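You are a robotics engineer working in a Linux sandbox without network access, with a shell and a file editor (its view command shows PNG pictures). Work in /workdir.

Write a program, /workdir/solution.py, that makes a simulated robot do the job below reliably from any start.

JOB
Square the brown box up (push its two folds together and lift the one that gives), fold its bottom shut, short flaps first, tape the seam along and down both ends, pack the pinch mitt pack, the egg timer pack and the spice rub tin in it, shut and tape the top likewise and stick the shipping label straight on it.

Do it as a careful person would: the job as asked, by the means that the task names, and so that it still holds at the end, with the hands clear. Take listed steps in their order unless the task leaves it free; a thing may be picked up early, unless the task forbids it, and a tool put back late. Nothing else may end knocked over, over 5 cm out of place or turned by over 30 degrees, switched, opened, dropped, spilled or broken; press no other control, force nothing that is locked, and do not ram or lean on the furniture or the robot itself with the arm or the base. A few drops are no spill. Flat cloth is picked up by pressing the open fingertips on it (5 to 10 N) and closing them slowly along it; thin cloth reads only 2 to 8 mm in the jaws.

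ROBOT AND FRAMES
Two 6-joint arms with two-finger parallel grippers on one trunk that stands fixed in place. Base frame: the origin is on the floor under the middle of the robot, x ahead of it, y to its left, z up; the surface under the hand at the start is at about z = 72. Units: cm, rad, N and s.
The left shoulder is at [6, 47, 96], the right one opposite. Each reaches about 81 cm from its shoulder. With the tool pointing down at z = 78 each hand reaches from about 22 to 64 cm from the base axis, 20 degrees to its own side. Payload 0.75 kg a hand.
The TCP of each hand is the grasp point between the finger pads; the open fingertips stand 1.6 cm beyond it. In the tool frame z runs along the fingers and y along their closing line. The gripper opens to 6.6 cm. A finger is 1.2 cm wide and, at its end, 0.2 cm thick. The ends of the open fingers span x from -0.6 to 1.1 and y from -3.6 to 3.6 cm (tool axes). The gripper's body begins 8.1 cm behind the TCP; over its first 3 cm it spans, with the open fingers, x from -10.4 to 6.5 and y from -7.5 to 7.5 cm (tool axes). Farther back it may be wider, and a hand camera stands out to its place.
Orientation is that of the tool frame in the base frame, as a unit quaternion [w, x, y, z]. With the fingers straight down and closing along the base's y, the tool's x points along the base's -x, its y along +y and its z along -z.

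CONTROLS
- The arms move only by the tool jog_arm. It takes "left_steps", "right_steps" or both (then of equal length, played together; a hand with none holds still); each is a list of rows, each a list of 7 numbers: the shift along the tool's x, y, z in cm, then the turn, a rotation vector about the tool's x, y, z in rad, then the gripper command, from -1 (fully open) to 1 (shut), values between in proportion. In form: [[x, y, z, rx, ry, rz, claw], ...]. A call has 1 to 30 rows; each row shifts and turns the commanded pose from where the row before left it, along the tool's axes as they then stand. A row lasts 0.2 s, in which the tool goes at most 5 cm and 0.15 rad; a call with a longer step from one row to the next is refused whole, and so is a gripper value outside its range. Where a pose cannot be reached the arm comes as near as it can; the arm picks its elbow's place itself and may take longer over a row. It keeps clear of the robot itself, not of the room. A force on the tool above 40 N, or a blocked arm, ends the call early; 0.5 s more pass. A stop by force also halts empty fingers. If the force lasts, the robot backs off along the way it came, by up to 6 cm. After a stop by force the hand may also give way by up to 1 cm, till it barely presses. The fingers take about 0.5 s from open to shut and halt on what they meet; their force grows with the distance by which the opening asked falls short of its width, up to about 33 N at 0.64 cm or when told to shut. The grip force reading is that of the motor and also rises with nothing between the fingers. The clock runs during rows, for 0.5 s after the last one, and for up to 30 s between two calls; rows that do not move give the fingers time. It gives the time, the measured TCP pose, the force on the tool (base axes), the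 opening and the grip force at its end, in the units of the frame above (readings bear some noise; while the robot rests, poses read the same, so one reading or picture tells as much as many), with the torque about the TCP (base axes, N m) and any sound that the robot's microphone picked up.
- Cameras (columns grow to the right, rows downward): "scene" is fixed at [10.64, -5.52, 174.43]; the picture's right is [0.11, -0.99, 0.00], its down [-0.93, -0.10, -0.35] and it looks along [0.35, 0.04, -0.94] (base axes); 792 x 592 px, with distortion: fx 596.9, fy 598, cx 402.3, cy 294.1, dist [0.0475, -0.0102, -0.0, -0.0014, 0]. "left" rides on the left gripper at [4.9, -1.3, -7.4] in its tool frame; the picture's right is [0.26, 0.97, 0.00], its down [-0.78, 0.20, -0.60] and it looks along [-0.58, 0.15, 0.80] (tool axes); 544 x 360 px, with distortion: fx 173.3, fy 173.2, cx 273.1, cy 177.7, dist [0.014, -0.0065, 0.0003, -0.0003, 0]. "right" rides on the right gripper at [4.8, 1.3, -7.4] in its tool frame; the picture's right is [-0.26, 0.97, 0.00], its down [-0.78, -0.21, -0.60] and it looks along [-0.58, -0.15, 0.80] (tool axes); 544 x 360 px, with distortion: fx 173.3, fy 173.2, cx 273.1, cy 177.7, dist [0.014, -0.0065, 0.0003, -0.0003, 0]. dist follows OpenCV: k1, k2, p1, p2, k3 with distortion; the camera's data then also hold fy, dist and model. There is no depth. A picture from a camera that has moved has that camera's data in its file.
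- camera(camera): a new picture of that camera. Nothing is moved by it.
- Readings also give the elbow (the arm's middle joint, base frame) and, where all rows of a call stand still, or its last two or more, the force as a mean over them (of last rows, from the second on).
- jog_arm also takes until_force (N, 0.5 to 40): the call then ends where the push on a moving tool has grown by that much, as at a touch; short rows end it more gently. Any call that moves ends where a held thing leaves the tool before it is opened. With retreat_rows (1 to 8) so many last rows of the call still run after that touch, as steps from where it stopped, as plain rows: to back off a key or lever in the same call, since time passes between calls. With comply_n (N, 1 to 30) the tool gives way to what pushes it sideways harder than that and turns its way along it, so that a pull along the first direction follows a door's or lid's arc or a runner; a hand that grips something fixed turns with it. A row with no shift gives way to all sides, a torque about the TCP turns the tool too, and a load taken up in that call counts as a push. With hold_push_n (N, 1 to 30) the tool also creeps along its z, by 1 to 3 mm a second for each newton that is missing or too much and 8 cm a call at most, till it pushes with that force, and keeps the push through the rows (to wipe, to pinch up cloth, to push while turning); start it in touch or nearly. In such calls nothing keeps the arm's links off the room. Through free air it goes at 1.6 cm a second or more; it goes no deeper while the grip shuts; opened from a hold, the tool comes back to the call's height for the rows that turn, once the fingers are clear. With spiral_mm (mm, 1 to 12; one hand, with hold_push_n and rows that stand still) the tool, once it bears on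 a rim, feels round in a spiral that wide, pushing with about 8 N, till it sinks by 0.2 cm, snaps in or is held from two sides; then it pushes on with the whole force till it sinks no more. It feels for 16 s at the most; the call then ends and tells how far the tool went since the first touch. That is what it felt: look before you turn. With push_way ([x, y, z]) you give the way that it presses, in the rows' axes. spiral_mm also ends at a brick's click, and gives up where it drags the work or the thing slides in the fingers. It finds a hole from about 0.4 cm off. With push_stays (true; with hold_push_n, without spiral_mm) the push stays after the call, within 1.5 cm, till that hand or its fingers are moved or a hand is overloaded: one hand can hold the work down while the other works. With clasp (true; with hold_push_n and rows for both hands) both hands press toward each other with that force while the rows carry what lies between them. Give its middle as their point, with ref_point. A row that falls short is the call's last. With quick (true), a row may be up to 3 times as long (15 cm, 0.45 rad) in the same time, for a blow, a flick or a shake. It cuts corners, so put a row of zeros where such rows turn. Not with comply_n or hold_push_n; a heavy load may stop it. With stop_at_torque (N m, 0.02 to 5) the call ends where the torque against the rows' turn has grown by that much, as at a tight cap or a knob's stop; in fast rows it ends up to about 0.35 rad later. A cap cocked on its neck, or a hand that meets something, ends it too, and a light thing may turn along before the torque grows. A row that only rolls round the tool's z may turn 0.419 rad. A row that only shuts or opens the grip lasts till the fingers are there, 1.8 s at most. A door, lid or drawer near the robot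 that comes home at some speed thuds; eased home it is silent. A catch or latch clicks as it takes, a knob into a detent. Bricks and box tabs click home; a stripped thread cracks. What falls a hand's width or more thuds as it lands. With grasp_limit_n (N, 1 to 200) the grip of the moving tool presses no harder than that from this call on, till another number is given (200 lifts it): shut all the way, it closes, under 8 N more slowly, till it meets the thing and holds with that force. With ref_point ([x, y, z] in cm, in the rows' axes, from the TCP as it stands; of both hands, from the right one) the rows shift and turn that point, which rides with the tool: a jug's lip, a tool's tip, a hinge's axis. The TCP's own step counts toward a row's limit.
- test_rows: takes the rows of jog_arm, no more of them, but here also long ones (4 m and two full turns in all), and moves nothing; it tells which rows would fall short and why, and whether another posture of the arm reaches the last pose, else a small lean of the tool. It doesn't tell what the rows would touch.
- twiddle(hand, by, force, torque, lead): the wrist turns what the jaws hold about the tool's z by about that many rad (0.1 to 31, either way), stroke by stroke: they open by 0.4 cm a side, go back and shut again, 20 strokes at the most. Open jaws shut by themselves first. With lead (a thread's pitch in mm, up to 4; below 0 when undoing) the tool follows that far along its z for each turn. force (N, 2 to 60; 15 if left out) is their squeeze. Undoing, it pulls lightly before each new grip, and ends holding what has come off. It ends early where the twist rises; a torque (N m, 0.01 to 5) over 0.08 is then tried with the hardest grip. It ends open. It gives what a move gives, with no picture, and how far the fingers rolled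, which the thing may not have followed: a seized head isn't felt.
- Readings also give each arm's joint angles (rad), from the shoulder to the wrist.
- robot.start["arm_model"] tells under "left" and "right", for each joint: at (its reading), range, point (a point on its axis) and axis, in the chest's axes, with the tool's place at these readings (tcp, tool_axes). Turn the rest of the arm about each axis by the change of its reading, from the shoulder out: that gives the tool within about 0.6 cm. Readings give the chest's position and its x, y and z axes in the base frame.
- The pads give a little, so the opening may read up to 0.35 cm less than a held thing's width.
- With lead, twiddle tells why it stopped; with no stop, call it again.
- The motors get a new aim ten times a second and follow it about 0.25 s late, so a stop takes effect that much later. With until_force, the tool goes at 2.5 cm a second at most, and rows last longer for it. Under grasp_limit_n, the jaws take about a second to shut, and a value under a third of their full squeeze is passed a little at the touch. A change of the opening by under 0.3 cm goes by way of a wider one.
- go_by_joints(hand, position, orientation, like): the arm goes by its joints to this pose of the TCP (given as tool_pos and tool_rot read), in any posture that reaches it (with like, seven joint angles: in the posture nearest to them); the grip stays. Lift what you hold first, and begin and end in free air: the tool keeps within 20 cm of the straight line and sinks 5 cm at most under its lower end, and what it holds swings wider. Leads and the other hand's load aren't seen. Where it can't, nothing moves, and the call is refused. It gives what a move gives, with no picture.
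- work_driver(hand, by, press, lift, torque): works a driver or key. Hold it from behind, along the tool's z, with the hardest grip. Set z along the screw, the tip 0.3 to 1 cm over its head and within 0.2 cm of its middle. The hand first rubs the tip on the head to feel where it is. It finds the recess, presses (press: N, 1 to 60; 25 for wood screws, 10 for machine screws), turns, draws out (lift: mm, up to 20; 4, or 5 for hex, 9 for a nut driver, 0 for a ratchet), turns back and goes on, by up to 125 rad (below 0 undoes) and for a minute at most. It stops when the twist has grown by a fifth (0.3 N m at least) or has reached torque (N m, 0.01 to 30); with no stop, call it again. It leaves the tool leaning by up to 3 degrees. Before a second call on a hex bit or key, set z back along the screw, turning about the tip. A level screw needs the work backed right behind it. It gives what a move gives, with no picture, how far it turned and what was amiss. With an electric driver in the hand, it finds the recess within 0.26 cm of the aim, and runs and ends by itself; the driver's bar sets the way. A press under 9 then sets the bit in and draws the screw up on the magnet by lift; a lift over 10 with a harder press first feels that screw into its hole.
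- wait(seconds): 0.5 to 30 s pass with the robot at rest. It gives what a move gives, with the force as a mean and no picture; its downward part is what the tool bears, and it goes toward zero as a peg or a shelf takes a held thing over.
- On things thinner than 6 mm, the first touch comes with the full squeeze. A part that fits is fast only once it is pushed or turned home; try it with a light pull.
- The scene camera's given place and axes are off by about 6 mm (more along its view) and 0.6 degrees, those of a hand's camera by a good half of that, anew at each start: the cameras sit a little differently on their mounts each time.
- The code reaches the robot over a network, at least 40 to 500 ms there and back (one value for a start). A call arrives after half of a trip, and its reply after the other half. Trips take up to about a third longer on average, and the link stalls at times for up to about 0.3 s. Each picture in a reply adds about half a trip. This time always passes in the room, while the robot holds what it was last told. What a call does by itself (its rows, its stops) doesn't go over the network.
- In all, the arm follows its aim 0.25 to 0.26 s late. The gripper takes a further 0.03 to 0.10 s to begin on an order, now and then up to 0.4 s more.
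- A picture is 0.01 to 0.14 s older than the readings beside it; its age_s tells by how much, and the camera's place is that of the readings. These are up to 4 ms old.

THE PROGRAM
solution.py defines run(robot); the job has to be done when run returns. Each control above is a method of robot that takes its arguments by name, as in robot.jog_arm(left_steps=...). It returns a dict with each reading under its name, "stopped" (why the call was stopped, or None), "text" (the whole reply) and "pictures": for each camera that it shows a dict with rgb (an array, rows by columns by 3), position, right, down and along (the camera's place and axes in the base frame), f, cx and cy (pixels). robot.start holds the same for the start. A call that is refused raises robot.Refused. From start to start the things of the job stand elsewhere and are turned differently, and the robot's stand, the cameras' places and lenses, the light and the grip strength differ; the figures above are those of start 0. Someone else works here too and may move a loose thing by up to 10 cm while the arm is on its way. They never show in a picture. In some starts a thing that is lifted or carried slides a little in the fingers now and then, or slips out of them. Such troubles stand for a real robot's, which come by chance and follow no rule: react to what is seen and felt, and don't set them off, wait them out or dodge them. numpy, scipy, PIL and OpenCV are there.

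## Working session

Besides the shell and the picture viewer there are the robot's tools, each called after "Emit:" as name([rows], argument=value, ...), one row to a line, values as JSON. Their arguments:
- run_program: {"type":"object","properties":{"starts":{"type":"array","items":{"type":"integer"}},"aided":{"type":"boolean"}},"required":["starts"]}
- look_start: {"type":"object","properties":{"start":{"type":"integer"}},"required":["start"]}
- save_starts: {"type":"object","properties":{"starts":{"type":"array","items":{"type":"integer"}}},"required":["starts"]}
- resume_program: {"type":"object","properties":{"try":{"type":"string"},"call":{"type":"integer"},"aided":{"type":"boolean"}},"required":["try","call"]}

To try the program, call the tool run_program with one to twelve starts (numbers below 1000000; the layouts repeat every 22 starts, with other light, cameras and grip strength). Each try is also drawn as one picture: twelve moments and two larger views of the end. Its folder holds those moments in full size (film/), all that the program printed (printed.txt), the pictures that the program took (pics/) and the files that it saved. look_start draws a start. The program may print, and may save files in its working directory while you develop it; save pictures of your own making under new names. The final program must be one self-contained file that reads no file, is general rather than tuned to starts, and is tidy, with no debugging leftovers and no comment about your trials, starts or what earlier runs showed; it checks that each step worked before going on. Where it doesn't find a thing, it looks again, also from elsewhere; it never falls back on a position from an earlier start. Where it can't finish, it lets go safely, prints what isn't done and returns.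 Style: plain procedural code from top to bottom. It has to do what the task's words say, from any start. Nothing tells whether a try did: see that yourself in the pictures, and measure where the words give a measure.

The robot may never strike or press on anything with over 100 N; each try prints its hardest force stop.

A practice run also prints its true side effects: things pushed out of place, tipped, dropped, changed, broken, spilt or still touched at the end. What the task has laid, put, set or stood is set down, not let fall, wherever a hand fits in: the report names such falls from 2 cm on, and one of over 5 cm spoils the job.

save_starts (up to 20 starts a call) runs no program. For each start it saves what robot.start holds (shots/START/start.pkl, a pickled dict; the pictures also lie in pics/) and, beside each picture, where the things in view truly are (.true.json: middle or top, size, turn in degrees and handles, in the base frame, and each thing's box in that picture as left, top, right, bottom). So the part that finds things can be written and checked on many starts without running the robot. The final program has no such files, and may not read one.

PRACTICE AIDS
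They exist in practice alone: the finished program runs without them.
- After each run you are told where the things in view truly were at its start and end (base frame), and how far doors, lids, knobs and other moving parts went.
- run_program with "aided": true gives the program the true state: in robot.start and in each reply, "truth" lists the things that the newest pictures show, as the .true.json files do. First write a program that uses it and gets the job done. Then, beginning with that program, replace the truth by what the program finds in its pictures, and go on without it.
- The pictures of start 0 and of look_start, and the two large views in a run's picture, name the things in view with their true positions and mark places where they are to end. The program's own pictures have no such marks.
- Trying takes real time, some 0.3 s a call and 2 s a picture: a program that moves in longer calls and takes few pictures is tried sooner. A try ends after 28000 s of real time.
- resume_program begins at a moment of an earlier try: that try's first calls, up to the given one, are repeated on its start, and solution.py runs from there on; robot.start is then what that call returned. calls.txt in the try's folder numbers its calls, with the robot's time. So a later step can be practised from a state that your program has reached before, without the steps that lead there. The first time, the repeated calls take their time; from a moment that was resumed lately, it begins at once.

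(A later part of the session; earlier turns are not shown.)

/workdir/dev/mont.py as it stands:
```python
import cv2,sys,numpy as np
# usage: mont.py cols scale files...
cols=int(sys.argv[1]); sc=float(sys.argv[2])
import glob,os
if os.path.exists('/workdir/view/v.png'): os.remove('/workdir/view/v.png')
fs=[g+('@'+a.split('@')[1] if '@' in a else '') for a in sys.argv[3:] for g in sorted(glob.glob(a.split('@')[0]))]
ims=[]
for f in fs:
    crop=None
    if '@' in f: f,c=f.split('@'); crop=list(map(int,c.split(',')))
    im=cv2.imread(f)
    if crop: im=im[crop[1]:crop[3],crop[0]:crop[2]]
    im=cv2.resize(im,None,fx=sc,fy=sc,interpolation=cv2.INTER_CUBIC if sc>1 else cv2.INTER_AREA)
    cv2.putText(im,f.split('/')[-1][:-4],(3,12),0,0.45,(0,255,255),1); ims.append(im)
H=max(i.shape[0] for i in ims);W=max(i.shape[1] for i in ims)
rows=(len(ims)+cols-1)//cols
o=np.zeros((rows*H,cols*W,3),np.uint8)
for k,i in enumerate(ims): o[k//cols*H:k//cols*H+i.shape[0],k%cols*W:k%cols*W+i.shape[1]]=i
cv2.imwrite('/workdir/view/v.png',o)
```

Emit:
run_program(starts=[135,141,145,147,149,152], aided=true)

```text
start 135: the program ran to its end; ended at 1994 s after 826 calls; force stops 1, the hardest at 40 N; side effects: none; picture: runs/112_start135/film.png
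truly, at the start (base frame, cm): brown box middle [39.9, -10.9, 72.2], turned -73.0 degrees; pinch mitt pack middle [47.4, 15.0, 74.4], turned 37.0 degrees; brown box inside top [35.6, -12.2, 80.3], turned -73.0 degrees; egg timer pack middle [41.5, 21.8, 74.2], turned 41.0 degrees; spice rub tin middle [35.5, 28.8, 74.4], turned 41.0 degrees; shipping label middle [66.6, 18.3, 79.5], turned -83.0 degrees; brown box left wall middle [38.7, -7.0, 72.8], turned to 2.0 degrees (shut 90.0, open 0.0); brown box left bottom flap middle [30.3, -9.6, 72.8], turned to 0.0 degrees (shut 90.0, open 0.0); brown box front bottom flap middle [31.1, -13.6, 72.2], turned to 0.0 degrees (shut 90.0, open 0.0); brown box left top flap middle [47.0, -4.4, 72.8], turned to 0.0 degrees (shut 90.0, open 0.0); brown box front top flap middle [48.6, -8.1, 72.2], turned to 0.0 degrees (shut 90.0, open 0.0); brown box back wall middle [44.6, -26.1, 73.1], turned to 178.0 degrees (shut 90.0, open 0.0); brown box back bottom flap middle [35.9, -28.8, 73.1], turned to 0.0 degrees (shut 90.0, open 0.0); brown box back top flap middle [53.4, -23.4, 73.1], turned to 0.0 degrees (shut 90.0, open 0.0); prize tray middle [41.5, 21.8, 72.4], turned 41.0 degrees; brown box right wall middle [45.9, -30.0, 72.5], turned to 2.0 degrees (shut 90.0, open 0.0)
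truly, at the end (base frame, cm): brown box middle [40.6, -6.6, 77.2], turned 1.0 degrees; shipping label middle [40.7, -10.6, 82.5], turned -89.0 degrees; brown box back top flap middle [40.9, -18.8, 82.3], turned to 89.9 degrees (shut 90.0, open 0.0); brown box left top flap middle [32.7, -14.9, 81.9], turned to 90.0 degrees (shut 90.0, open 0.0); brown box back wall middle [41.0, -22.9, 77.2], turned to 90.1 degrees (shut 90.0, open 0.0); brown box left wall middle [28.6, -15.0, 77.2], turned to 89.9 degrees (shut 90.0, open 0.0); brown box front top flap middle [40.7, -10.6, 82.3], turned to 90.3 degrees (shut 90.0, open 0.0); prize tray middle [41.5, 21.8, 72.4], turned 41.0 degrees; red tape gun middle [42.5, -49.6, 74.9], turned -7.0 degrees; brown box back bottom flap middle [40.9, -18.9, 72.2], turned to 90.0 degrees (shut 90.0, open 0.0); brown box right wall middle [53.0, -14.5, 77.2], turned to 89.9 degrees (shut 90.0, open 0.0)
truly, parts that move: brown box left wall turns from 90 (shut) to 0 (open) degrees: 2 at the start, 2 to 131.2 on the way, 89.9 at the end; brown box left bottom flap turns from 90 (shut) to 0 (open) degrees: 0 at the start, 0 to 136.4 on the way, 89.7 at the end; brown box front bottom flap turns from 90 (shut) to 0 (open) degrees: 0 at the start, -1.5 to 90.3 on the way, 90 at the end; brown box left top flap turns from 90 (shut) to 0 (open) degrees: 0 at the start, 0 to 136.2 on the way, 90 at the end; brown box front top flap turns from 90 (shut) to 0 (open) degrees: 0 at the start, -1.5 to 90.3 on the way, 90.3 at the end; brown box back wall turns from 90 (shut) to 0 (open) degrees: 178 at the start, 48.8 to 178 on the way, 90.1 at the end; brown box back bottom flap turns from 90 (shut) to 0 (open) degrees: 0 at the start,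 -5.8 to 90.3 on the way, 90 at the end; brown box back top flap turns from 90 (shut) to 0 (open) degrees: 0 at the start, -1.2 to 90.4 on the way, 89.9 at the end
Trouble: the tape has not stuck all the way
The box is packed, taped and labelled.

start 141: the program ran to its end; ended at 1485 s after 706 calls; force stops 0; side effects: none; picture: runs/112_start141/film.png
truly, at the start (base frame, cm): brown box middle [39.0, -17.0, 72.2], turned -82.0 degrees; pinch mitt pack middle [43.5, 6.0, 74.4], turned -8.0 degrees; brown box inside top [34.6, -17.6, 80.3], turned -82.0 degrees; egg timer pack middle [44.1, 15.0, 74.2], turned -4.0 degrees; spice rub tin middle [44.8, 24.2, 74.4], turned -4.0 degrees; shipping label middle [63.0, 12.7, 79.5], turned -72.0 degrees; brown box left bottom flap middle [29.8, -14.3, 72.8], turned to 0.0 degrees (shut 90.0, open 0.0); brown box left wall middle [38.5, -13.0, 72.8], turned to 2.0 degrees (shut 90.0, open 0.0); brown box front bottom flap middle [30.0, -18.3, 72.2], turned to 0.0 degrees (shut 90.0, open 0.0); brown box left top flap middle [47.1, -11.7, 72.8], turned to 0.0 degrees (shut 90.0, open 0.0); prize tray middle [44.1, 15.0, 72.4], turned -4.0 degrees; brown box front top flap middle [48.1, -15.7, 72.2], turned to 0.0 degrees (shut 90.0, open 0.0); brown box back bottom flap middle [32.3, -34.1, 73.1], turned to 0.0 degrees (shut 90.0, open 0.0); brown box back wall middle [41.3, -32.8, 73.1], turned to 178.0 degrees (shut 90.0, open 0.0); brown box right bottom flap middle [33.3, -38.0, 72.5], turned to -0.0 degrees (shut 90.0, open 0.0); brown box back top flap middle [50.4, -31.5, 73.1], turned to 0.0 degrees (shut 90.0, open 0.0)
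truly, at the end (base frame, cm): brown box middle [40.6, -6.1, 77.2], turned 6.0 degrees; shipping label middle [41.2, -10.3, 82.6], turned -84.0 degrees; brown box back top flap middle [41.8, -18.3, 82.3], turned to 89.9 degrees (shut 90.0, open 0.0); brown box left top flap middle [33.3, -15.0, 81.9], turned to 90.0 degrees (shut 90.0, open 0.0); brown box back wall middle [42.3, -22.4, 77.2], turned to 90.1 degrees (shut 90.0, open 0.0); brown box left wall middle [29.3, -15.5, 77.2], turned to 89.9 degrees (shut 90.0, open 0.0); brown box front top flap middle [41.0, -10.1, 82.3], turned to 90.3 degrees (shut 90.0, open 0.0); brown box back bottom flap middle [41.8, -18.3, 72.2], turned to 90.0 degrees (shut 90.0, open 0.0); red tape gun middle [43.1, -53.3, 74.9], turned -1.0 degrees; prize tray middle [44.1, 15.0, 72.4], turned -4.0 degrees
truly, parts that move: brown box left bottom flap turns from 90 (shut) to 0 (open) degrees: 0 at the start, 0 to 136.9 on the way, 89.7 at the end; brown box left wall turns from 90 (shut) to 0 (open) degrees: 2 at the start, 2 to 135 on the way, 89.9 at the end; brown box front bottom flap turns from 90 (shut) to 0 (open) degrees: 0 at the start, -0.5 to 90.3 on the way, 90 at the end; brown box left top flap turns from 90 (shut) to 0 (open) degrees: 0 at the start, 0 to 136.3 on the way, 90 at the end; brown box front top flap turns from 90 (shut) to 0 (open) degrees: 0 at the start, -2 to 90.3 on the way, 90.3 at the end; brown box back bottom flap turns from 90 (shut) to 0 (open) degrees: 0 at the start, -7.3 to 90.3 on the way, 90 at the end; brown box back wall turns from 90 (shut) to 0 (open) degrees: 178 at the start, 45 to 178 on the way, 90.1 at the end; brown box right bottom flap turns from 90 (shut) to 0 (open)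 degrees: -0 at the start, -0 to 135.6 on the way, 89.7 at the end
The box is packed, taped and labelled.

start 145: the program ran to its end; ended at 2074 s after 940 calls; force stops 0; side effects: none; picture: runs/112_start145/film.png
truly, at the start (base frame, cm): pinch mitt pack middle [33.4, 18.0, 74.4], turned -101.0 degrees; brown box inside top [39.9, -10.1, 80.3], turned -112.0 degrees; egg timer pack middle [42.3, 16.8, 74.2], turned -98.0 degrees; spice rub tin middle [51.5, 15.5, 74.4], turned -98.0 degrees; shipping label middle [65.9, 12.0, 79.5], turned -74.0 degrees; prize tray middle [42.3, 16.8, 72.4], turned -98.0 degrees; brown box left bottom flap middle [37.4, -4.8, 72.8], turned to 0.1 degrees (shut 90.0, open 0.0); brown box front bottom flap middle [35.6, -8.3, 72.2], turned to -0.0 degrees (shut 90.0, open 0.0); brown box back bottom flap middle [29.5, -23.1, 73.1], turned to 0.1 degrees (shut 90.0, open 0.0); brown box left wall middle [45.5, -8.1, 72.8], turned to 2.0 degrees (shut 90.0, open 0.0); brown box back wall middle [37.9, -26.6, 73.1], turned to 178.0 degrees (shut 90.0, open 0.0); brown box left top flap middle [53.6, -11.4, 72.8], turned to 0.1 degrees (shut 90.0, open 0.0); brown box front top flap middle [52.5, -15.3, 72.2], turned to -0.0 degrees (shut 90.0, open 0.0); brown box back top flap middle [46.4, -30.1, 73.1], turned to 0.1 degrees (shut 90.0, open 0.0); label feeder middle [68.3, 12.8, 75.7], turned -74.0 degrees
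truly, at the end (base frame, cm): brown box middle [40.6, -6.3, 77.2], turned 6.0 degrees; shipping label middle [40.5, -10.2, 82.5], turned -84.0 degrees; brown box left top flap middle [33.4, -15.3, 81.9], turned to 90.0 degrees (shut 90.0, open 0.0); brown box back top flap middle [41.9, -18.5, 82.3], turned to 89.9 degrees (shut 90.0, open 0.0); brown box back wall middle [42.4, -22.5, 77.2], turned to 90.2 degrees (shut 90.0, open 0.0); brown box left wall middle [29.3, -15.7, 77.2], turned to 89.8 degrees (shut 90.0, open 0.0); brown box front top flap middle [41.0, -10.3, 82.3], turned to 90.3 degrees (shut 90.0, open 0.0); brown box right top flap middle [49.5, -13.5, 81.9], turned to 90.0 degrees (shut 90.0, open 0.0); prize tray middle [42.3, 16.8, 72.4], turned -98.0 degrees; red tape gun middle [44.8, -57.8, 74.9], turned 7.0 degrees; brown box right wall middle [53.6, -13.1, 77.2], turned to 89.8 degrees (shut 90.0, open 0.0)
truly, parts that move: brown box left bottom flap turns from 90 (shut) to 0 (open) degrees: 0.1 at the start, 0.1 to 136 on the way, 89.7 at the end; brown box front bottom flap turns from 90 (shut) to 0 (open) degrees: -0 at the start, -0 to 90.3 on the way, 90 at the end; brown box back bottom flap turns from 90 (shut) to 0 (open) degrees: 0.1 at the start, -3.9 to 90.3 on the way, 90 at the end; brown box left wall turns from 90 (shut) to 0 (open) degrees: 2 at the start, 2 to 135 on the way, 89.8 at the end; brown box back wall turns from 90 (shut) to 0 (open) degrees: 178 at the start, 45 to 178 on the way, 90.2 at the end; brown box left top flap turns from 90 (shut) to 0 (open) degrees: 0.1 at the start, 0 to 135.8 on the way, 90 at the end; brown box front top flap turns from 90 (shut) to 0 (open) degrees: -0 at the start, -0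 to 90.3 on the way, 90.3 at the end; brown box back top flap turns from 90 (shut) to 0 (open) degrees: 0.1 at the start, -1 to 90.3 on the way, 89.9 at the end
Trouble: the tape has not stuck all the way
Trouble: the tape has not stuck all the way
The box is packed, taped and labelled.

start 147: the program ran to its end; ended at 1715 s after 753 calls; force stops 0; side effects: none; picture: runs/112_start147/film.png
truly, at the start (base frame, cm): brown box middle [41.3, -18.5, 72.2], turned -90.0 degrees; pinch mitt pack middle [50.5, 24.0, 74.4], turned 109.0 degrees; brown box inside top [36.8, -18.5, 80.3], turned -90.0 degrees; egg timer pack middle [42.2, 20.5, 74.2], turned 113.0 degrees; spice rub tin middle [33.7, 16.9, 74.4], turned 113.0 degrees; shipping label middle [64.7, 11.0, 79.5], turned -90.0 degrees; brown box left wall middle [41.3, -14.5, 72.8], turned to 2.0 degrees (shut 90.0, open 0.0); brown box left bottom flap middle [32.6, -14.5, 72.8], turned to 0.0 degrees (shut 90.0, open 0.0); brown box front bottom flap middle [32.2, -18.5, 72.2], turned to 0.0 degrees (shut 90.0, open 0.0); brown box left top flap middle [50.0, -14.5, 72.8], turned to 0.0 degrees (shut 90.0, open 0.0); brown box front top flap middle [50.4, -18.5, 72.2], turned to 0.0 degrees (shut 90.0, open 0.0); brown box back wall middle [41.3, -34.5, 73.1], turned to 178.0 degrees (shut 90.0, open 0.0); brown box back bottom flap middle [32.2, -34.5, 73.1], turned to 0.0 degrees (shut 90.0, open 0.0); brown box back top flap middle [50.4, -34.5, 73.1], turned to 0.0 degrees (shut 90.0, open 0.0); prize tray middle [42.2, 20.5, 72.4], turned 113.0 degrees; box leaflet middle [75.3, -21.0, 85.3], turned -90.0 degrees
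truly, at the end (base frame, cm): brown box middle [41.0, -6.3, 77.2], turned 2.0 degrees; shipping label middle [41.0, -10.5, 82.5], turned -88.0 degrees; brown box back top flap middle [41.5, -18.6, 82.3], turned to 89.9 degrees (shut 90.0, open 0.0); brown box left top flap middle [33.2, -14.7, 81.9], turned to 90.0 degrees (shut 90.0, open 0.0); brown box back wall middle [41.6, -22.6, 77.2], turned to 90.1 degrees (shut 90.0, open 0.0); brown box left wall middle [29.1, -14.9, 77.2], turned to 89.9 degrees (shut 90.0, open 0.0); brown box front top flap middle [41.2, -10.3, 82.3], turned to 90.3 degrees (shut 90.0, open 0.0); brown box right top flap middle [49.4, -14.2, 81.9], turned to 90.0 degrees (shut 90.0, open 0.0); prize tray middle [42.2, 20.5, 72.4], turned 113.0 degrees; red tape gun middle [43.4, -54.9, 74.9], turned 3.0 degrees; brown box right wall middle [53.5, -14.0, 77.2], turned to 89.9 degrees (shut 90.0, open 0.0)
truly, parts that move: brown box left wall turns from 90 (shut) to 0 (open) degrees: 2 at the start, 2 to 135 on the way, 89.9 at the end; brown box left bottom flap turns from 90 (shut) to 0 (open) degrees: 0 at the start, 0 to 136.5 on the way, 89.7 at the end; brown box front bottom flap turns from 90 (shut) to 0 (open) degrees: 0 at the start, 0 to 90.3 on the way, 90 at the end; brown box left top flap turns from 90 (shut) to 0 (open) degrees: 0 at the start, 0 to 136.4 on the way, 90 at the end; brown box front top flap turns from 90 (shut) to 0 (open) degrees: 0 at the start, -2.4 to 90.3 on the way, 90.3 at the end; brown box back wall turns from 90 (shut) to 0 (open) degrees: 178 at the start, 45 to 178 on the way, 90.1 at the end; brown box back bottom flap turns from 90 (shut) to 0 (open) degrees: 0 at the start, -8.8 to 90.3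 on the way, 90 at the end; brown box back top flap turns from 90 (shut) to 0 (open) degrees: 0 at the start, -0.8 to 90.3 on the way, 89.9 at the end
Trouble: the spice rub tin does not show between the fingers
The box is packed, taped and labelled.

start 149: the program ran to its end; ended at 1561 s after 718 calls; force stops 0; side effects: none; picture: runs/112_start149/film.png
truly, at the start (base frame, cm): brown box middle [38.9, -15.8, 72.2], turned -63.0 degrees; pinch mitt pack middle [35.0, 11.3, 74.4], turned -95.0 degrees; brown box inside top [35.0, -17.8, 80.3], turned -63.0 degrees; egg timer pack middle [44.0, 11.1, 74.2], turned -91.0 degrees; spice rub tin middle [53.2, 10.9, 74.4], turned -91.0 degrees; shipping label middle [66.2, 19.0, 79.5], turned -119.0 degrees; brown box left wall middle [37.2, -12.2, 72.8], turned to 2.0 degrees (shut 90.0, open 0.0); brown box front bottom flap middle [30.8, -19.9, 72.2], turned to 0.0 degrees (shut 90.0, open 0.0); brown box left bottom flap middle [29.3, -16.2, 72.8], turned to 0.0 degrees (shut 90.0, open 0.0); brown box back wall middle [46.1, -30.1, 73.1], turned to 178.0 degrees (shut 90.0, open 0.0); brown box back bottom flap middle [37.9, -34.2, 73.1], turned to 0.0 degrees (shut 90.0, open 0.0); brown box left top flap middle [45.0, -8.3, 72.8], turned to 0.0 degrees (shut 90.0, open 0.0); brown box front top flap middle [47.1, -11.7, 72.2], turned to 0.0 degrees (shut 90.0, open 0.0); brown box right wall middle [47.9, -33.7, 72.5], turned to 2.0 degrees (shut 90.0, open 0.0); brown box back top flap middle [54.3, -26.1, 73.1], turned to 0.0 degrees (shut 90.0, open 0.0); brown box right bottom flap middle [40.1, -37.6, 72.5], turned to -0.0 degrees (shut 90.0, open 0.0)
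truly, at the end (base frame, cm): brown box middle [40.4, -5.6, 77.2], turned 4.0 degrees; shipping label middle [40.7, -9.5, 82.6], turned -85.0 degrees; brown box back top flap middle [41.2, -17.9, 82.3], turned to 89.9 degrees (shut 90.0, open 0.0); brown box left top flap middle [32.8, -14.3, 81.9], turned to 90.0 degrees (shut 90.0, open 0.0); brown box back wall middle [41.4, -22.0, 77.2], turned to 90.2 degrees (shut 90.0, open 0.0); brown box left wall middle [28.7, -14.6, 77.2], turned to 89.8 degrees (shut 90.0, open 0.0); brown box front top flap middle [40.6, -9.7, 82.3], turned to 90.3 degrees (shut 90.0, open 0.0); brown box right top flap middle [49.0, -13.3, 81.9], turned to 90.0 degrees (shut 90.0, open 0.0); red tape gun middle [42.1, -51.8, 74.9], turned 8.0 degrees; brown box back bottom flap middle [41.2, -17.9, 72.2], turned to 90.0 degrees (shut 90.0, open 0.0); brown box right wall middle [53.1, -13.0, 77.2], turned to 89.8 degrees (shut 90.0, open 0.0); prize tray middle [44.0, 11.1, 72.4], turned -91.0 degrees
truly, parts that move: brown box left wall turns from 90 (shut) to 0 (open) degrees: 2 at the start, 2 to 135 on the way, 89.8 at the end; brown box front bottom flap turns from 90 (shut) to 0 (open) degrees: 0 at the start, -2.3 to 90.3 on the way, 90 at the end; brown box left bottom flap turns from 90 (shut) to 0 (open) degrees: 0 at the start, 0 to 136.6 on the way, 89.7 at the end; brown box back wall turns from 90 (shut) to 0 (open) degrees: 178 at the start, 45 to 178 on the way, 90.2 at the end; brown box back bottom flap turns from 90 (shut) to 0 (open) degrees: 0 at the start, -3.9 to 90.3 on the way, 90 at the end; brown box left top flap turns from 90 (shut) to 0 (open) degrees: 0 at the start, 0 to 135.6 on the way, 90 at the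 end; brown box front top flap turns from 90 (shut) to 0 (open) degrees: 0 at the start, -0.8 to 90.3 on the way, 90.3 at the end; brown box right wall turns from 90 (shut) to 0 (open) degrees: 2 at the start, 2 to 135 on the way, 89.8 at the end
The box is packed, taped and labelled.

start 152: the program ran to its end; ended at 1609 s after 775 calls; force stops 0; side effects: none; picture: runs/112_start152/film.png
truly, at the start (base frame, cm): brown box middle [28.3, -30.8, 72.2], turned -68.0 degrees; pinch mitt pack middle [36.7, 0.6, 74.4], turned 11.0 degrees; brown box inside top [24.1, -32.5, 80.3], turned -68.0 degrees; egg timer pack middle [34.5, 9.3, 74.2], turned 14.0 degrees; spice rub tin middle [32.2, 18.2, 74.4], turned 14.0 degrees; shipping label middle [53.8, 2.1, 79.5], turned -79.0 degrees; brown box front top flap middle [36.8, -27.5, 72.2], turned to 0.0 degrees (shut 90.0, open 0.0); brown box left top flap middle [34.9, -23.9, 72.8], turned to 0.0 degrees (shut 90.0, open 0.0); brown box left wall middle [26.8, -27.1, 72.8], turned to 2.0 degrees (shut 90.0, open 0.0); brown box back top flap middle [42.7, -42.3, 73.1], turned to 0.0 degrees (shut 90.0, open 0.0); brown box back wall middle [34.2, -45.7, 73.1], turned to 178.0 degrees (shut 90.0, open 0.0); brown box front bottom flap middle [19.8, -34.2, 72.2], turned to 0.0 degrees (shut 90.0, open 0.0); brown box left bottom flap middle [18.7, -30.3, 72.8], turned to 0.0 degrees (shut 90.0, open 0.0); brown box back bottom flap middle [25.7, -49.1, 73.1], turned to 0.0 degrees (shut 90.0, open 0.0); prize tray middle [34.5, 9.3, 72.4], turned 14.0 degrees; label feeder middle [56.3, 2.6, 75.7], turned -79.0 degrees
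truly, at the end (base frame, cm): brown box middle [40.8, -8.6, 77.2], turned 2.0 degrees; shipping label middle [41.1, -12.8, 82.5], turned -87.0 degrees; brown box back top flap middle [41.3, -20.9, 82.3], turned to 90.0 degrees (shut 90.0, open 0.0); brown box left top flap middle [33.1, -17.1, 81.9], turned to 90.0 degrees (shut 90.0, open 0.0); brown box back wall middle [41.5, -24.9, 77.2], turned to 90.1 degrees (shut 90.0, open 0.0); brown box left wall middle [29.0, -17.3, 77.2], turned to 89.9 degrees (shut 90.0, open 0.0); brown box front top flap middle [41.0, -12.7, 82.3], turned to 90.3 degrees (shut 90.0, open 0.0); brown box right top flap middle [49.3, -16.4, 81.9], turned to 90.0 degrees (shut 90.0, open 0.0); brown box right wall middle [53.3, -16.3, 77.2], turned to 89.9 degrees (shut 90.0, open 0.0); prize tray middle [34.6, 9.3, 72.4], turned 14.0 degrees; red tape gun middle [34.4, -64.3, 74.9], turned 8.0 degrees
truly, parts that move: brown box front top flap turns from 90 (shut) to 0 (open) degrees: 0 at the start, -0.5 to 90.3 on the way, 90.3 at the end; brown box left top flap turns from 90 (shut) to 0 (open) degrees: 0 at the start, 0 to 136.2 on the way, 90 at the end; brown box left wall turns from 90 (shut) to 0 (open) degrees: 2 at the start, 2 to 135 on the way, 89.9 at the end; brown box back top flap turns from 90 (shut) to 0 (open) degrees: 0 at the start, -1.6 to 90.3 on the way, 90 at the end; brown box back wall turns from 90 (shut) to 0 (open) degrees: 178 at the start, 45 to 178 on the way, 90.1 at the end; brown box front bottom flap turns from 90 (shut) to 0 (open) degrees: 0 at the start, 0 to 90.3 on the way, 90 at the end; brown box left bottom flap turns from 90 (shut) to 0 (open) degrees: 0 at the start, 0 to 135.7 on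 the way, 89.7 at the end; brown box back bottom flap turns from 90 (shut) to 0 (open) degrees: 0 at the start, -7.9 to 90.3 on the way, 90 at the end
Trouble: a hand has come down on the box
The box is packed, taped and labelled.
```

```bash
cd /workdir && for s in 135 141 145 147 149 152; do echo "## $s"; grep -E "^   tape|TROUBLE|STOP|stopped" runs/112_start$s/log.txt | sed -E 's/\[[^]]*\]//; s/ +/ /g' | cut -c1-150; done
```

```text
## 135
 call 96 
 tape 287 80 77 75 73 73 74 75 | 0 0 0 0 0 0 0 | 33 39 50 61 68 71 73 76 78 81 80 77 |
 tape 289 0 0 0 0 0 0 0 | 0 0 0 0 0 0 47 | 0 0 0 0 0 0 0 0 0 0 0 0 |
 tape 291 0 0 0 0 0 0 0 | 0 0 0 0 0 0 0 | 70 69 60 52 36 15 16 27 29 26 24 22 |
 tape 293 69 66 67 63 63 65 65 | 0 0 0 0 0 0 0 | 72 68 64 0 0 0 0 0 0 0 0 0 |
 tape 295 0 0 0 0 0 0 0 | 0 0 0 0 0 0 0 | 0 0 0 78 77 78 79 78 76 76 76 0 |
 tape 297 0 0 0 0 0 0 0 | 47 44 41 40 38 39 43 | 0 0 0 0 0 0 0 0 0 56 58 67 |
 tape 652 63 61 5 5 6 5 42 | 0 0 0 0 0 0 0 | 22 34 42 53 64 68 4 1 0 2 61 48 |
 tape 654 0 0 0 0 0 0 0 | 0 0 0 0 0 0 0 | 0 0 0 0 0 0 0 0 0 0 0 0 |
 tape 656 0 0 0 0 0 0 0 | 0 0 0 0 0 0 0 | 73 69 63 51 31 12 1 1 1 0 24 22 |
 tape 658 55 55 8 9 10 8 20 | 0 0 0 0 0 0 0 | 74 68 66 0 0 0 0 0 0 0 0 0 |
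 tape 660 0 0 0 0 0 0 0 | 0 0 0 0 0 0 0 | 0 0 0 80 79 82 3 3 1 3 76 0 |
 tape 662 0 0 0 0 0 0 0 | 40 37 35 33 31 29 28 | 0 0 0 0 0 0 0 0 0 6 58 61 |
TROUBLE 662 Trouble the tape has not stuck all the way 
 tape 677 64 60 4 7 6 4 43 | 0 0 0 0 0 0 0 | 26 36 44 56 66 69 4 1 1 3 61 56 |
 tape 679 0 0 0 0 0 0 0 | 0 0 0 0 0 0 0 | 0 0 0 0 0 0 0 0 0 0 0 0 |
 tape 681 0 0 0 0 0 0 0 | 0 0 0 0 0 0 0 | 72 67 60 49 27 11 1 2 0 0 26 23 |
 tape 683 57 58 10 10 10 8 16 | 0 0 0 0 0 0 0 | 73 67 66 0 0 0 0 0 0 0 0 0 |
 tape 685 0 0 0 0 0 0 0 | 0 0 0 0 0 0 0 | 0 0 0 80 78 81 4 3 1 2 76 0 |
 tape 687 0 0 0 0 0 0 0 | 39 36 34 33 30 27 26 | 0 0 0 0 0 0 0 0 0 7 60 63 |
 tape 771 62 61 63 63 61 55 53 | 0 0 0 0 0 0 0 | 23 34 43 53 64 68 71 67 64 55 50 50 |
 tape 773 0 0 0 0 0 0 0 | 0 0 0 0 0 0 0 | 0 0 0 0 0 0 0 0 0 0 0 0 |
 tape 775 0 0 0 0 0 0 0 | 0 0 0 0 0 0 0 | 74 69 63 51 30 12 19 25 23 20 24 21 |
 tape 777 57 50 46 44 43 39 36 | 0 0 0 0 0 0 0 | 73 68 66 0 0 0 0 0 0 0 0 0 |
 tape 779 0 0 0 0 0 0 0 | 0 0 0 0 0 0 0 | 0 0 0 82 79 82 80 78 79 78 77 0 |
 tape 781 0 0 0 0 0 0 0 | 40 37 35 33 30 28 27 | 0 0 0 0 0 0 0 0 0 56 63 62 |
## 141
 tape 287 83 79 78 74 75 72 75 | 0 0 0 0 0 0 0 | 14 16 20 28 35 38 40 45 47 50 49 52 |
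 tape 289 0 0 0 0 0 0 0 | 0 0 0 0 0 0 0 | 0 0 0 0 0 0 0 0 0 0 0 0 |
 tape 291 0 0 0 0 0 0 0 | 0 0 0 0 0 0 0 | 72 70 61 54 38 19 11 16 15 14 12 14 |
 tape 293 68 67 63 62 64 67 68 | 0 0 0 0 0 0 0 | 71 68 66 0 0 0 0 0 0 0 0 0 |
 tape 295 0 0 0 0 0 0 0 | 0 0 0 0 0 0 0 | 0 0 0 0 77 77 78 77 77 77 76 0 |
 tape 297 0 0 0 0 0 0 0 | 47 43 40 38 35 34 38 | 0 0 0 0 0 0 0 0 57 53 58 73 |
 tape 654 61 58 56 54 53 50 49 | 0 0 0 0 0 0 0 | 26 21 20 18 18 20 23 25 32 36 39 42 |
 tape 656 0 0 0 0 0 0 0 | 0 0 0 0 0 0 0 | 0 0 0 0 0 0 0 0 0 0 0 0 |
 tape 658 0 0 0 0 0 0 0 | 0 0 0 0 0 0 0 | 74 71 65 57 41 29 19 16 17 22 24 32 |
 tape 660 50 45 41 37 32 28 23 | 0 0 0 0 0 0 0 | 72 69 68 0 0 0 0 0 0 0 0 0 |
 tape 662 0 0 0 0 0 0 0 | 0 0 0 0 0 0 0 | 0 0 0 0 78 81 77 77 79 77 79 0 |
 tape 664 0 0 0 0 0 0 0 | 37 34 30 28 25 23 22 | 0 0 0 0 0 0 0 0 54 57 55 69 |
## 145
 tape 286 80 77 74 71 67 68 69 | 0 0 0 0 0 0 0 | 14 12 17 25 31 33 36 41 45 46 44 47 |
 tape 288 0 0 0 0 0 0 0 | 0 0 0 0 0 0 0 | 0 0 0 0 0 0 0 0 0 0 0 0 |
 tape 290 0 0 0 0 0 0 0 | 0 0 0 0 0 0 0 | 69 70 63 54 42 22 11 13 15 13 14 16 |
 tape 292 63 65 63 60 61 62 65 | 0 0 0 0 0 0 0 | 69 67 63 0 0 0 0 0 0 0 0 0 |
 tape 294 0 0 0 0 0 0 0 | 0 0 0 0 0 0 0 | 0 0 0 0 76 77 79 76 77 78 74 0 |
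 tape 296 0 0 0 0 0 0 0 | 51 46 43 41 39 42 45 | 0 0 0 0 0 0 0 0 0 46 42 60 |
 tape 644 61 58 56 55 53 49 49 | 0 0 0 0 0 0 0 | 25 22 19 19 20 23 27 31 36 41 48 56 |
 tape 646 0 0 0 0 0 0 0 | 0 0 0 0 0 0 0 | 0 0 0 0 0 0 0 0 0 0 0 0 |
 tape 648 0 0 0 0 0 0 0 | 0 0 0 0 0 0 0 | 72 69 64 56 39 26 17 14 15 20 20 26 |
 tape 650 65 63 55 52 48 45 38 | 0 0 0 0 0 0 0 | 73 71 67 0 0 0 0 0 0 0 0 0 |
 tape 652 0 0 0 0 0 0 0 | 0 0 0 0 0 0 0 | 0 0 0 78 77 79 77 78 77 77 75 0 |
 tape 654 0 0 0 0 0 0 0 | 38 33 32 33 21 17 24 | 0 0 0 0 0 0 0 0 0 52 49 57 |
TROUBLE 654 Trouble the tape has not stuck all the way 
 tape 669 60 59 57 53 51 49 48 | 0 0 0 0 0 0 0 | 22 21 17 16 17 19 23 30 33 38 48 59 |
 tape 671 0 0 0 0 0 0 0 | 0 0 0 0 0 0 0 | 0 0 0 0 0 0 0 0 0 0 0 0 |
 tape 673 0 0 0 0 0 0 0 | 0 0 0 0 0 0 0 | 74 69 65 57 41 28 16 14 14 19 20 26 |
 tape 675 61 59 54 49 46 42 37 | 0 0 0 0 0 0 0 | 74 71 67 0 0 0 0 0 0 0 0 0 |
 tape 677 0 0 0 0 0 0 0 | 0 0 0 0 0 0 0 | 0 0 0 78 77 78 76 75 77 76 75 0 |
 tape 679 0 0 0 0 0 0 0 | 40 35 34 35 24 17 26 | 0 0 0 0 0 0 0 0 0 53 51 56 |
 tape 764 59 57 54 52 50 48 49 | 0 0 0 0 0 0 0 | 20 18 16 15 16 18 22 29 34 41 49 59 |
 tape 766 0 0 0 0 0 0 0 | 0 0 0 0 0 0 0 | 0 0 0 0 0 0 0 0 0 0 0 0 |
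 tape 768 0 0 0 0 0 0 0 | 0 0 0 0 0 0 0 | 72 69 64 56 39 27 16 15 15 20 21 27 |
 tape 770 61 59 53 49 47 43 39 | 0 0 0 0 0 0 0 | 72 69 66 0 0 0 0 0 0 0 0 0 |
 tape 772 0 0 0 0 0 0 0 | 0 0 0 0 0 0 0 | 0 0 0 79 77 79 77 76 77 77 76 0 |
 tape 774 0 0 0 0 0 0 0 | 38 34 33 33 21 19 24 | 0 0 0 0 0 0 0 0 0 53 51 61 |
TROUBLE 774 Trouble the tape has not stuck all the way 
 tape 789 63 59 57 53 50 48 50 | 0 0 0 0 0 0 0 | 28 26 23 21 22 25 28 33 38 42 48 56 |
 tape 791 0 0 0 0 0 0 0 | 0 0 0 0 0 0 0 | 0 0 0 0 0 0 0 0 0 0 0 0 |
 tape 793 0 0 0 0 0 0 0 | 0 0 0 0 0 0 0 | 72 71 63 57 41 27 19 15 17 20 21 29 |
 tape 795 64 65 56 52 47 44 37 | 0 0 0 0 0 0 0 | 72 72 66 0 0 0 0 0 0 0 0 0 |
 tape 797 0 0 0 0 0 0 0 | 0 0 0 0 0 0 0 | 0 0 0 79 77 79 78 77 77 77 75 0 |
 tape 799 0 0 0 0 0 0 0 | 41 36 36 37 23 19 28 | 0 0 0 0 0 0 0 0 0 50 51 55 |
 tape 885 62 59 55 53 51 52 48 | 0 0 0 0 0 0 0 | 23 21 19 18 18 22 27 31 37 42 50 57 |
 tape 887 0 0 0 0 0 0 0 | 0 0 0 0 0 0 0 | 0 0 0 0 0 0 0 0 0 0 0 0 |
 tape 889 0 0 0 0 0 0 0 | 0 0 0 0 0 0 0 | 73 70 64 57 42 28 17 14 15 19 20 26 |
 tape 891 61 60 55 50 47 41 38 | 0 0 0 0 0 0 0 | 74 71 67 0 0 0 0 0 0 0 0 0 |
 tape 893 0 0 0 0 0 0 0 | 0 0 0 0 0 0 0 | 0 0 0 78 76 80 76 77 78 75 76 0 |
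 tape 895 0 0 0 0 0 0 0 | 40 36 34 35 24 19 26 | 0 0 0 0 0 0 0 0 0 55 55 61 |
## 147
 tape 287 84 85 82 78 81 78 78 | 0 0 0 0 0 0 0 | 15 14 21 30 36 41 47 53 58 59 56 61 |
 tape 289 0 0 0 0 0 0 0 | 0 0 0 0 0 0 0 | 0 0 0 0 0 0 0 0 0 0 0 0 |
 tape 291 0 0 0 0 0 0 0 | 0 0 0 0 0 0 0 | 72 71 62 53 39 19 11 16 16 13 13 13 |
 tape 293 70 71 69 65 68 69 67 | 0 0 0 0 0 0 0 | 74 72 67 0 0 0 0 0 0 0 0 0 |
 tape 295 0 0 0 0 0 0 0 | 0 0 0 0 0 0 0 | 0 0 0 79 78 77 81 79 78 77 76 0 |
 tape 297 0 0 0 0 0 0 0 | 49 45 42 40 38 40 45 | 0 0 0 0 0 0 0 0 0 46 51 65 |
TROUBLE 401 Trouble the spice rub tin does not show between the fingers 
 tape 699 64 62 61 55 55 52 50 | 0 0 0 0 0 0 0 | 12 13 16 21 28 26 24 20 14 11 20 43 |
 tape 701 0 0 0 0 0 0 0 | 0 0 0 0 0 0 0 | 0 0 0 0 0 0 0 0 0 0 0 0 |
 tape 703 0 0 0 0 0 0 0 | 0 0 0 0 0 0 0 | 74 69 63 55 35 17 12 16 12 11 12 14 |
 tape 705 42 38 33 30 26 21 18 | 0 0 0 0 0 0 0 | 74 71 69 0 0 0 0 0 0 0 0 0 |
 tape 707 0 0 0 0 0 0 0 | 0 0 0 0 0 0 0 | 0 0 0 82 80 83 78 80 80 78 78 0 |
 tape 709 0 0 0 0 0 0 0 | 40 37 34 32 29 28 27 | 0 0 0 0 0 0 0 0 0 50 47 52 |
## 149
 tape 289 88 83 79 77 76 75 75 | 0 0 0 0 0 0 0 | 32 45 56 66 74 79 82 88 92 95 94 93 |
 tape 291 0 0 0 0 0 0 0 | 0 0 0 0 0 0 0 | 0 0 0 0 0 0 0 0 0 0 0 0 |
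 tape 293 0 0 0 0 0 0 0 | 0 0 0 0 0 0 0 | 72 68 61 51 30 12 21 32 29 30 27 28 |
 tape 295 75 67 64 65 67 66 67 | 0 0 0 0 0 0 0 | 71 66 62 0 0 0 0 0 0 0 0 0 |
 tape 297 0 0 0 0 0 0 0 | 0 0 0 0 0 0 0 | 0 0 0 82 77 79 78 76 78 75 75 0 |
 tape 299 0 0 0 0 0 0 0 | 49 45 40 38 37 36 39 | 0 0 0 0 0 0 0 0 0 50 54 63 |
 tape 666 65 62 61 60 59 56 53 | 0 0 0 0 0 0 0 | 20 29 35 41 46 45 41 35 28 20 12 35 |
 tape 668 0 0 0 0 0 0 0 | 0 0 0 0 0 0 0 | 0 0 0 0 0 0 0 0 0 0 0 0 |
 tape 670 0 0 0 0 0 0 0 | 0 0 0 0 0 0 0 | 73 67 61 48 26 11 18 21 16 15 16 14 |
 tape 672 53 47 47 43 38 34 28 | 0 0 0 0 0 0 0 | 70 66 67 0 0 0 0 0 0 0 0 0 |
 tape 674 0 0 0 0 0 0 0 | 0 0 0 0 0 0 0 | 0 0 0 81 82 79 77 80 78 77 76 0 |
 tape 676 0 0 0 0 0 0 0 | 38 34 31 29 27 25 24 | 0 0 0 0 0 0 0 0 0 56 58 69 |
## 152
TROUBLE 99 Trouble a hand has come down on the box 
 tape 357 47 47 46 42 39 37 34 | 0 0 0 0 0 0 0 | 28 25 25 21 20 20 22 23 28 30 34 38 |
 tape 359 0 0 0 0 0 0 0 | 0 0 0 0 0 0 0 | 0 0 0 0 0 0 0 0 0 0 0 0 |
 tape 361 0 0 0 0 0 0 0 | 0 0 0 0 0 0 0 | 74 70 62 54 41 27 25 22 25 28 33 38 |
 tape 363 40 41 41 41 42 43 42 | 0 0 0 0 0 0 0 | 73 72 69 0 0 0 0 0 0 0 0 0 |
 tape 365 0 0 0 0 0 0 0 | 0 0 0 0 0 0 0 | 0 0 0 79 77 79 82 78 78 75 76 0 |
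 tape 367 0 0 0 0 0 0 0 | 54 49 45 41 38 37 39 | 0 0 0 0 0 0 0 0 55 51 52 71 |
 tape 719 21 24 26 28 30 31 33 | 0 0 0 0 0 0 0 | 26 25 25 27 29 34 40 44 48 53 59 51 |
 tape 721 0 0 0 0 0 0 0 | 0 0 0 0 0 0 0 | 0 0 0 0 0 0 0 0 0 0 0 0 |
 tape 723 0 0 0 0 0 0 0 | 0 0 0 0 0 0 0 | 74 67 60 50 31 22 18 18 25 27 28 39 |
 tape 725 20 21 23 23 23 23 22 | 0 0 0 0 0 0 0 | 73 70 68 0 0 0 0 0 0 0 0 0 |
 tape 727 0 0 0 0 0 0 0 | 0 0 0 0 0 0 0 | 0 0 0 78 79 80 78 78 76 75 76 0 |
 tape 729 0 0 0 0 0 0 0 | 43 35 30 27 23 20 18 | 0 0 0 0 0 0 0 0 51 50 52 71 |
```

```bash
cd /workdir && python3 dev/mont.py 3 0.9 runs/112_start145/0646_right.png runs/112_start145/0654_right.png runs/112_start152/0729_right.png runs/112_start135/0652_right.png runs/112_start135/0660_right.png runs/112_start135/0779_right.png; dev/L 112 135 15 15 150 | grep -v -E "choose|^ tape|unmoved" | sed -n '8,62p'
```

```text
both [592] r tip [35.69 -7.66 119.11] lag [-0.19 -0.11 0.17] [0 0 -0] F [7 4 -5] gap 2.16
in [594] l tip [34.97 -11.74 125.11] lag [0.26 -0.13 -0.56] [0 1 0] F [-6 7 0] gap 2.19
in [594] r tip [35.43 -4.46 119.95] lag [-0.35 0.05 0.46] [1 0 0] F [1 0 4] gap 3.6
deep [597] l tip [34.9 0.35 125.64] lag [0.19 -0.04 -0.03] [0 -0 1] F [11 -10 4] gap 4.96
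deep [597] r tip [35.59 -4.42 119.27] lag [-0.2 0.08 -0.2 ] [0 2 0] F [1 -1 -0] gap 1.36
 gun slip [0.43 0.27 0.79] [0.27 0.97 0.8 ] 0.74 ERR [0.17 1.14 -0.76]
[-15.7 1 17 ] [606] roller a -15.92 z 1.22 y 0.74 F [-4 -0 0] T 0.17 1.19 [0 0]
 press left 0.52 [-4 12 29]
[-15.7 -4.1 17 ] [615] roller a -15.97 z -3.63 y 0.57 F [2 1 0] T 0.14 1.19 [0 0]
 call 618 ['heard: rip']
[-13.6 -4.1 17 6.2] [618] roller a -13.03 z -4.20 y 0.22 F [24 6 -6] T -1.00 1.36 [0 0]
 missing 0.8
 call 619 ['heard: rip']
[-13.6 -0.8 17 6.2 2 ] [619] roller a -12.94 z -0.94 y 0.50 F [8 1 -8] T -0.85 1.37 [0 0]
 stretch far end
 call 620 ['heard: rip']
[-11.5 1.74 17 0.5 ] [620] roller a -11.57 z 1.96 y -0.02 F [19 7 -1] T 0.11 1.18 [0 0]
[-11.5 1.2 17 0.5 -10 ] [621] roller a -11.51 z 1.92 y 0.24 F [1 1 14] T -0.54 1.19 [0 0]
 call 622 ['heard: rip']
[-2 1.2 17 0.5 -10 ] [622] roller a -1.55 z 1.92 y -0.23 F [11 4 1] T -0.24 1.19 [0 0.72]
 press left 0.52 [-11 12 28]
 call 625 ['heard: snap, rip, rip']
[7 1.2 23 0.5 -10 ] [625] roller a 7.59 z 2.04 y -0.08 F [10 4 2] T -0.39 1.19 [0 0.72]
 call 626 ['heard: rip, rip']
[11.3 1.2 30 0.5 -7 ] [626] roller a 11.48 z 2.14 y -0.08 F [10 5 -1] T -0.47 1.19 [0 0.84]
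 stretch seam
[14 -0.3 53 ] [627] roller a 13.92 z 0.62 y -0.09 F [2 1 5] T 0.43 1.18 [0 0.84]
[14.4 -1.5 55 ] [628] roller a 14.26 z -0.55 y -0.10 F [2 3 4] T 0.39 1.18 [0 0.84]
 call 629 ['heard: rip']
[13.6 -1.5 55 -6.2] [629] roller a 13.12 z -0.29 y -0.26 F [-10 -5 1] T 1.22 1.35 [0 0.84]
 missing 0.3
[13.6 -5.5 52 -6.2 -1 ] [630] roller a 12.95 z -4.48 y -0.43 F [-7 -6 7] T 1.09 1.36 [0 0.84]
 stretch near end
 call 631 ['heard: snap']
[13.6 -5.5 34 -3 ] [631] roller a 13.06 z -4.12 y 0.20 F [-6 -1 -8] T 0.66 1.35 [0 0.84]
[18 5 20] [632] roller a 17.80 z 5.89 y -0.33 F [-1 1 -6] T 0.26 1.17 [0 0.84]
# taped [634] t1518 lw:90 | ([40.5, -6.5, 77.2], 2.0, 90)
taped [634] l tip [40.1 1.04 88.29] lag [0.03 -0.04 -0.01] [0 -0 0] F [11 -10 -6] gap 2.93
taped [634] r tip [18.77 -9.1 108.78] lag [0.09 -0.21 0.09] [-0 -0 -0] F [0 0 -5] gap 1.17
 gun down 0.3000000000000426
laid [638] r tip [36.23 -50.12 72.28] lag [-0.14 -0.02 -0.18] [1 0 -0] F [5 -0 0] gap 1.12
 saw [643] gun [42.9 -48.38 -0.52] ERR [0.5 0.62 0.48] [0.88 0.99] 
 saw [650] box [41.51 -13.92 1.64] [0 92 84 90 84] ERR [0.81 0.78 0.23] [0.72 0.53] lw:90
TROUBLE 662 Trouble the tape has not stuck all the way [('tape_seam', 2219)]
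=== 15 tape the top go 1 call 669 t1611 cpu 42
 saw [675] box [41.52 -13.93 1.61] [0 93 84 90 84] ERR [0.82 0.77 0.2 ] [0.73 0.53] lw:90
 saw [689] gun [43 -48.38 -0.72] ERR [0.6 0.62 0.28] [0.97 1 ] 
 saw [691] gun [42.88 -48.36 -0.4 ] ERR [0.48 0.64 0.6 ] [0.87 0.99] 
 place 0.79 [40.5 -14 ] 3.0
 saw [693] gun [42.89 -48.36 -0.36] ERR [0.49 0.64 0.64] [0.85 0.99] 
 saw [696] gun [43.04 -48.44 -1.01] ERR [0.64 0.56 -0.01] [0.8 0.81] 
gun [701] r tip [37.69 -49.83 72.41] lag [0.16 0.01 -0.04] [0 -0 -0] F [-6 0 5] gap 2.19
# before handover [709] t1704 lw:90 | ([40.5, -6.5, 77.2], 2.0, 90)
both [711] l tip [34.8 -11.64 125.83] lag [0.1 -0.04 0.15] [-0 -0 0] F [-7 9 -1] gap 2.19
both [711] r tip [35.74 -7.51 119.19] lag [-0.14 0.05 0.25] [0 -0 0] F [1 -0 -4] gap 2.19
```

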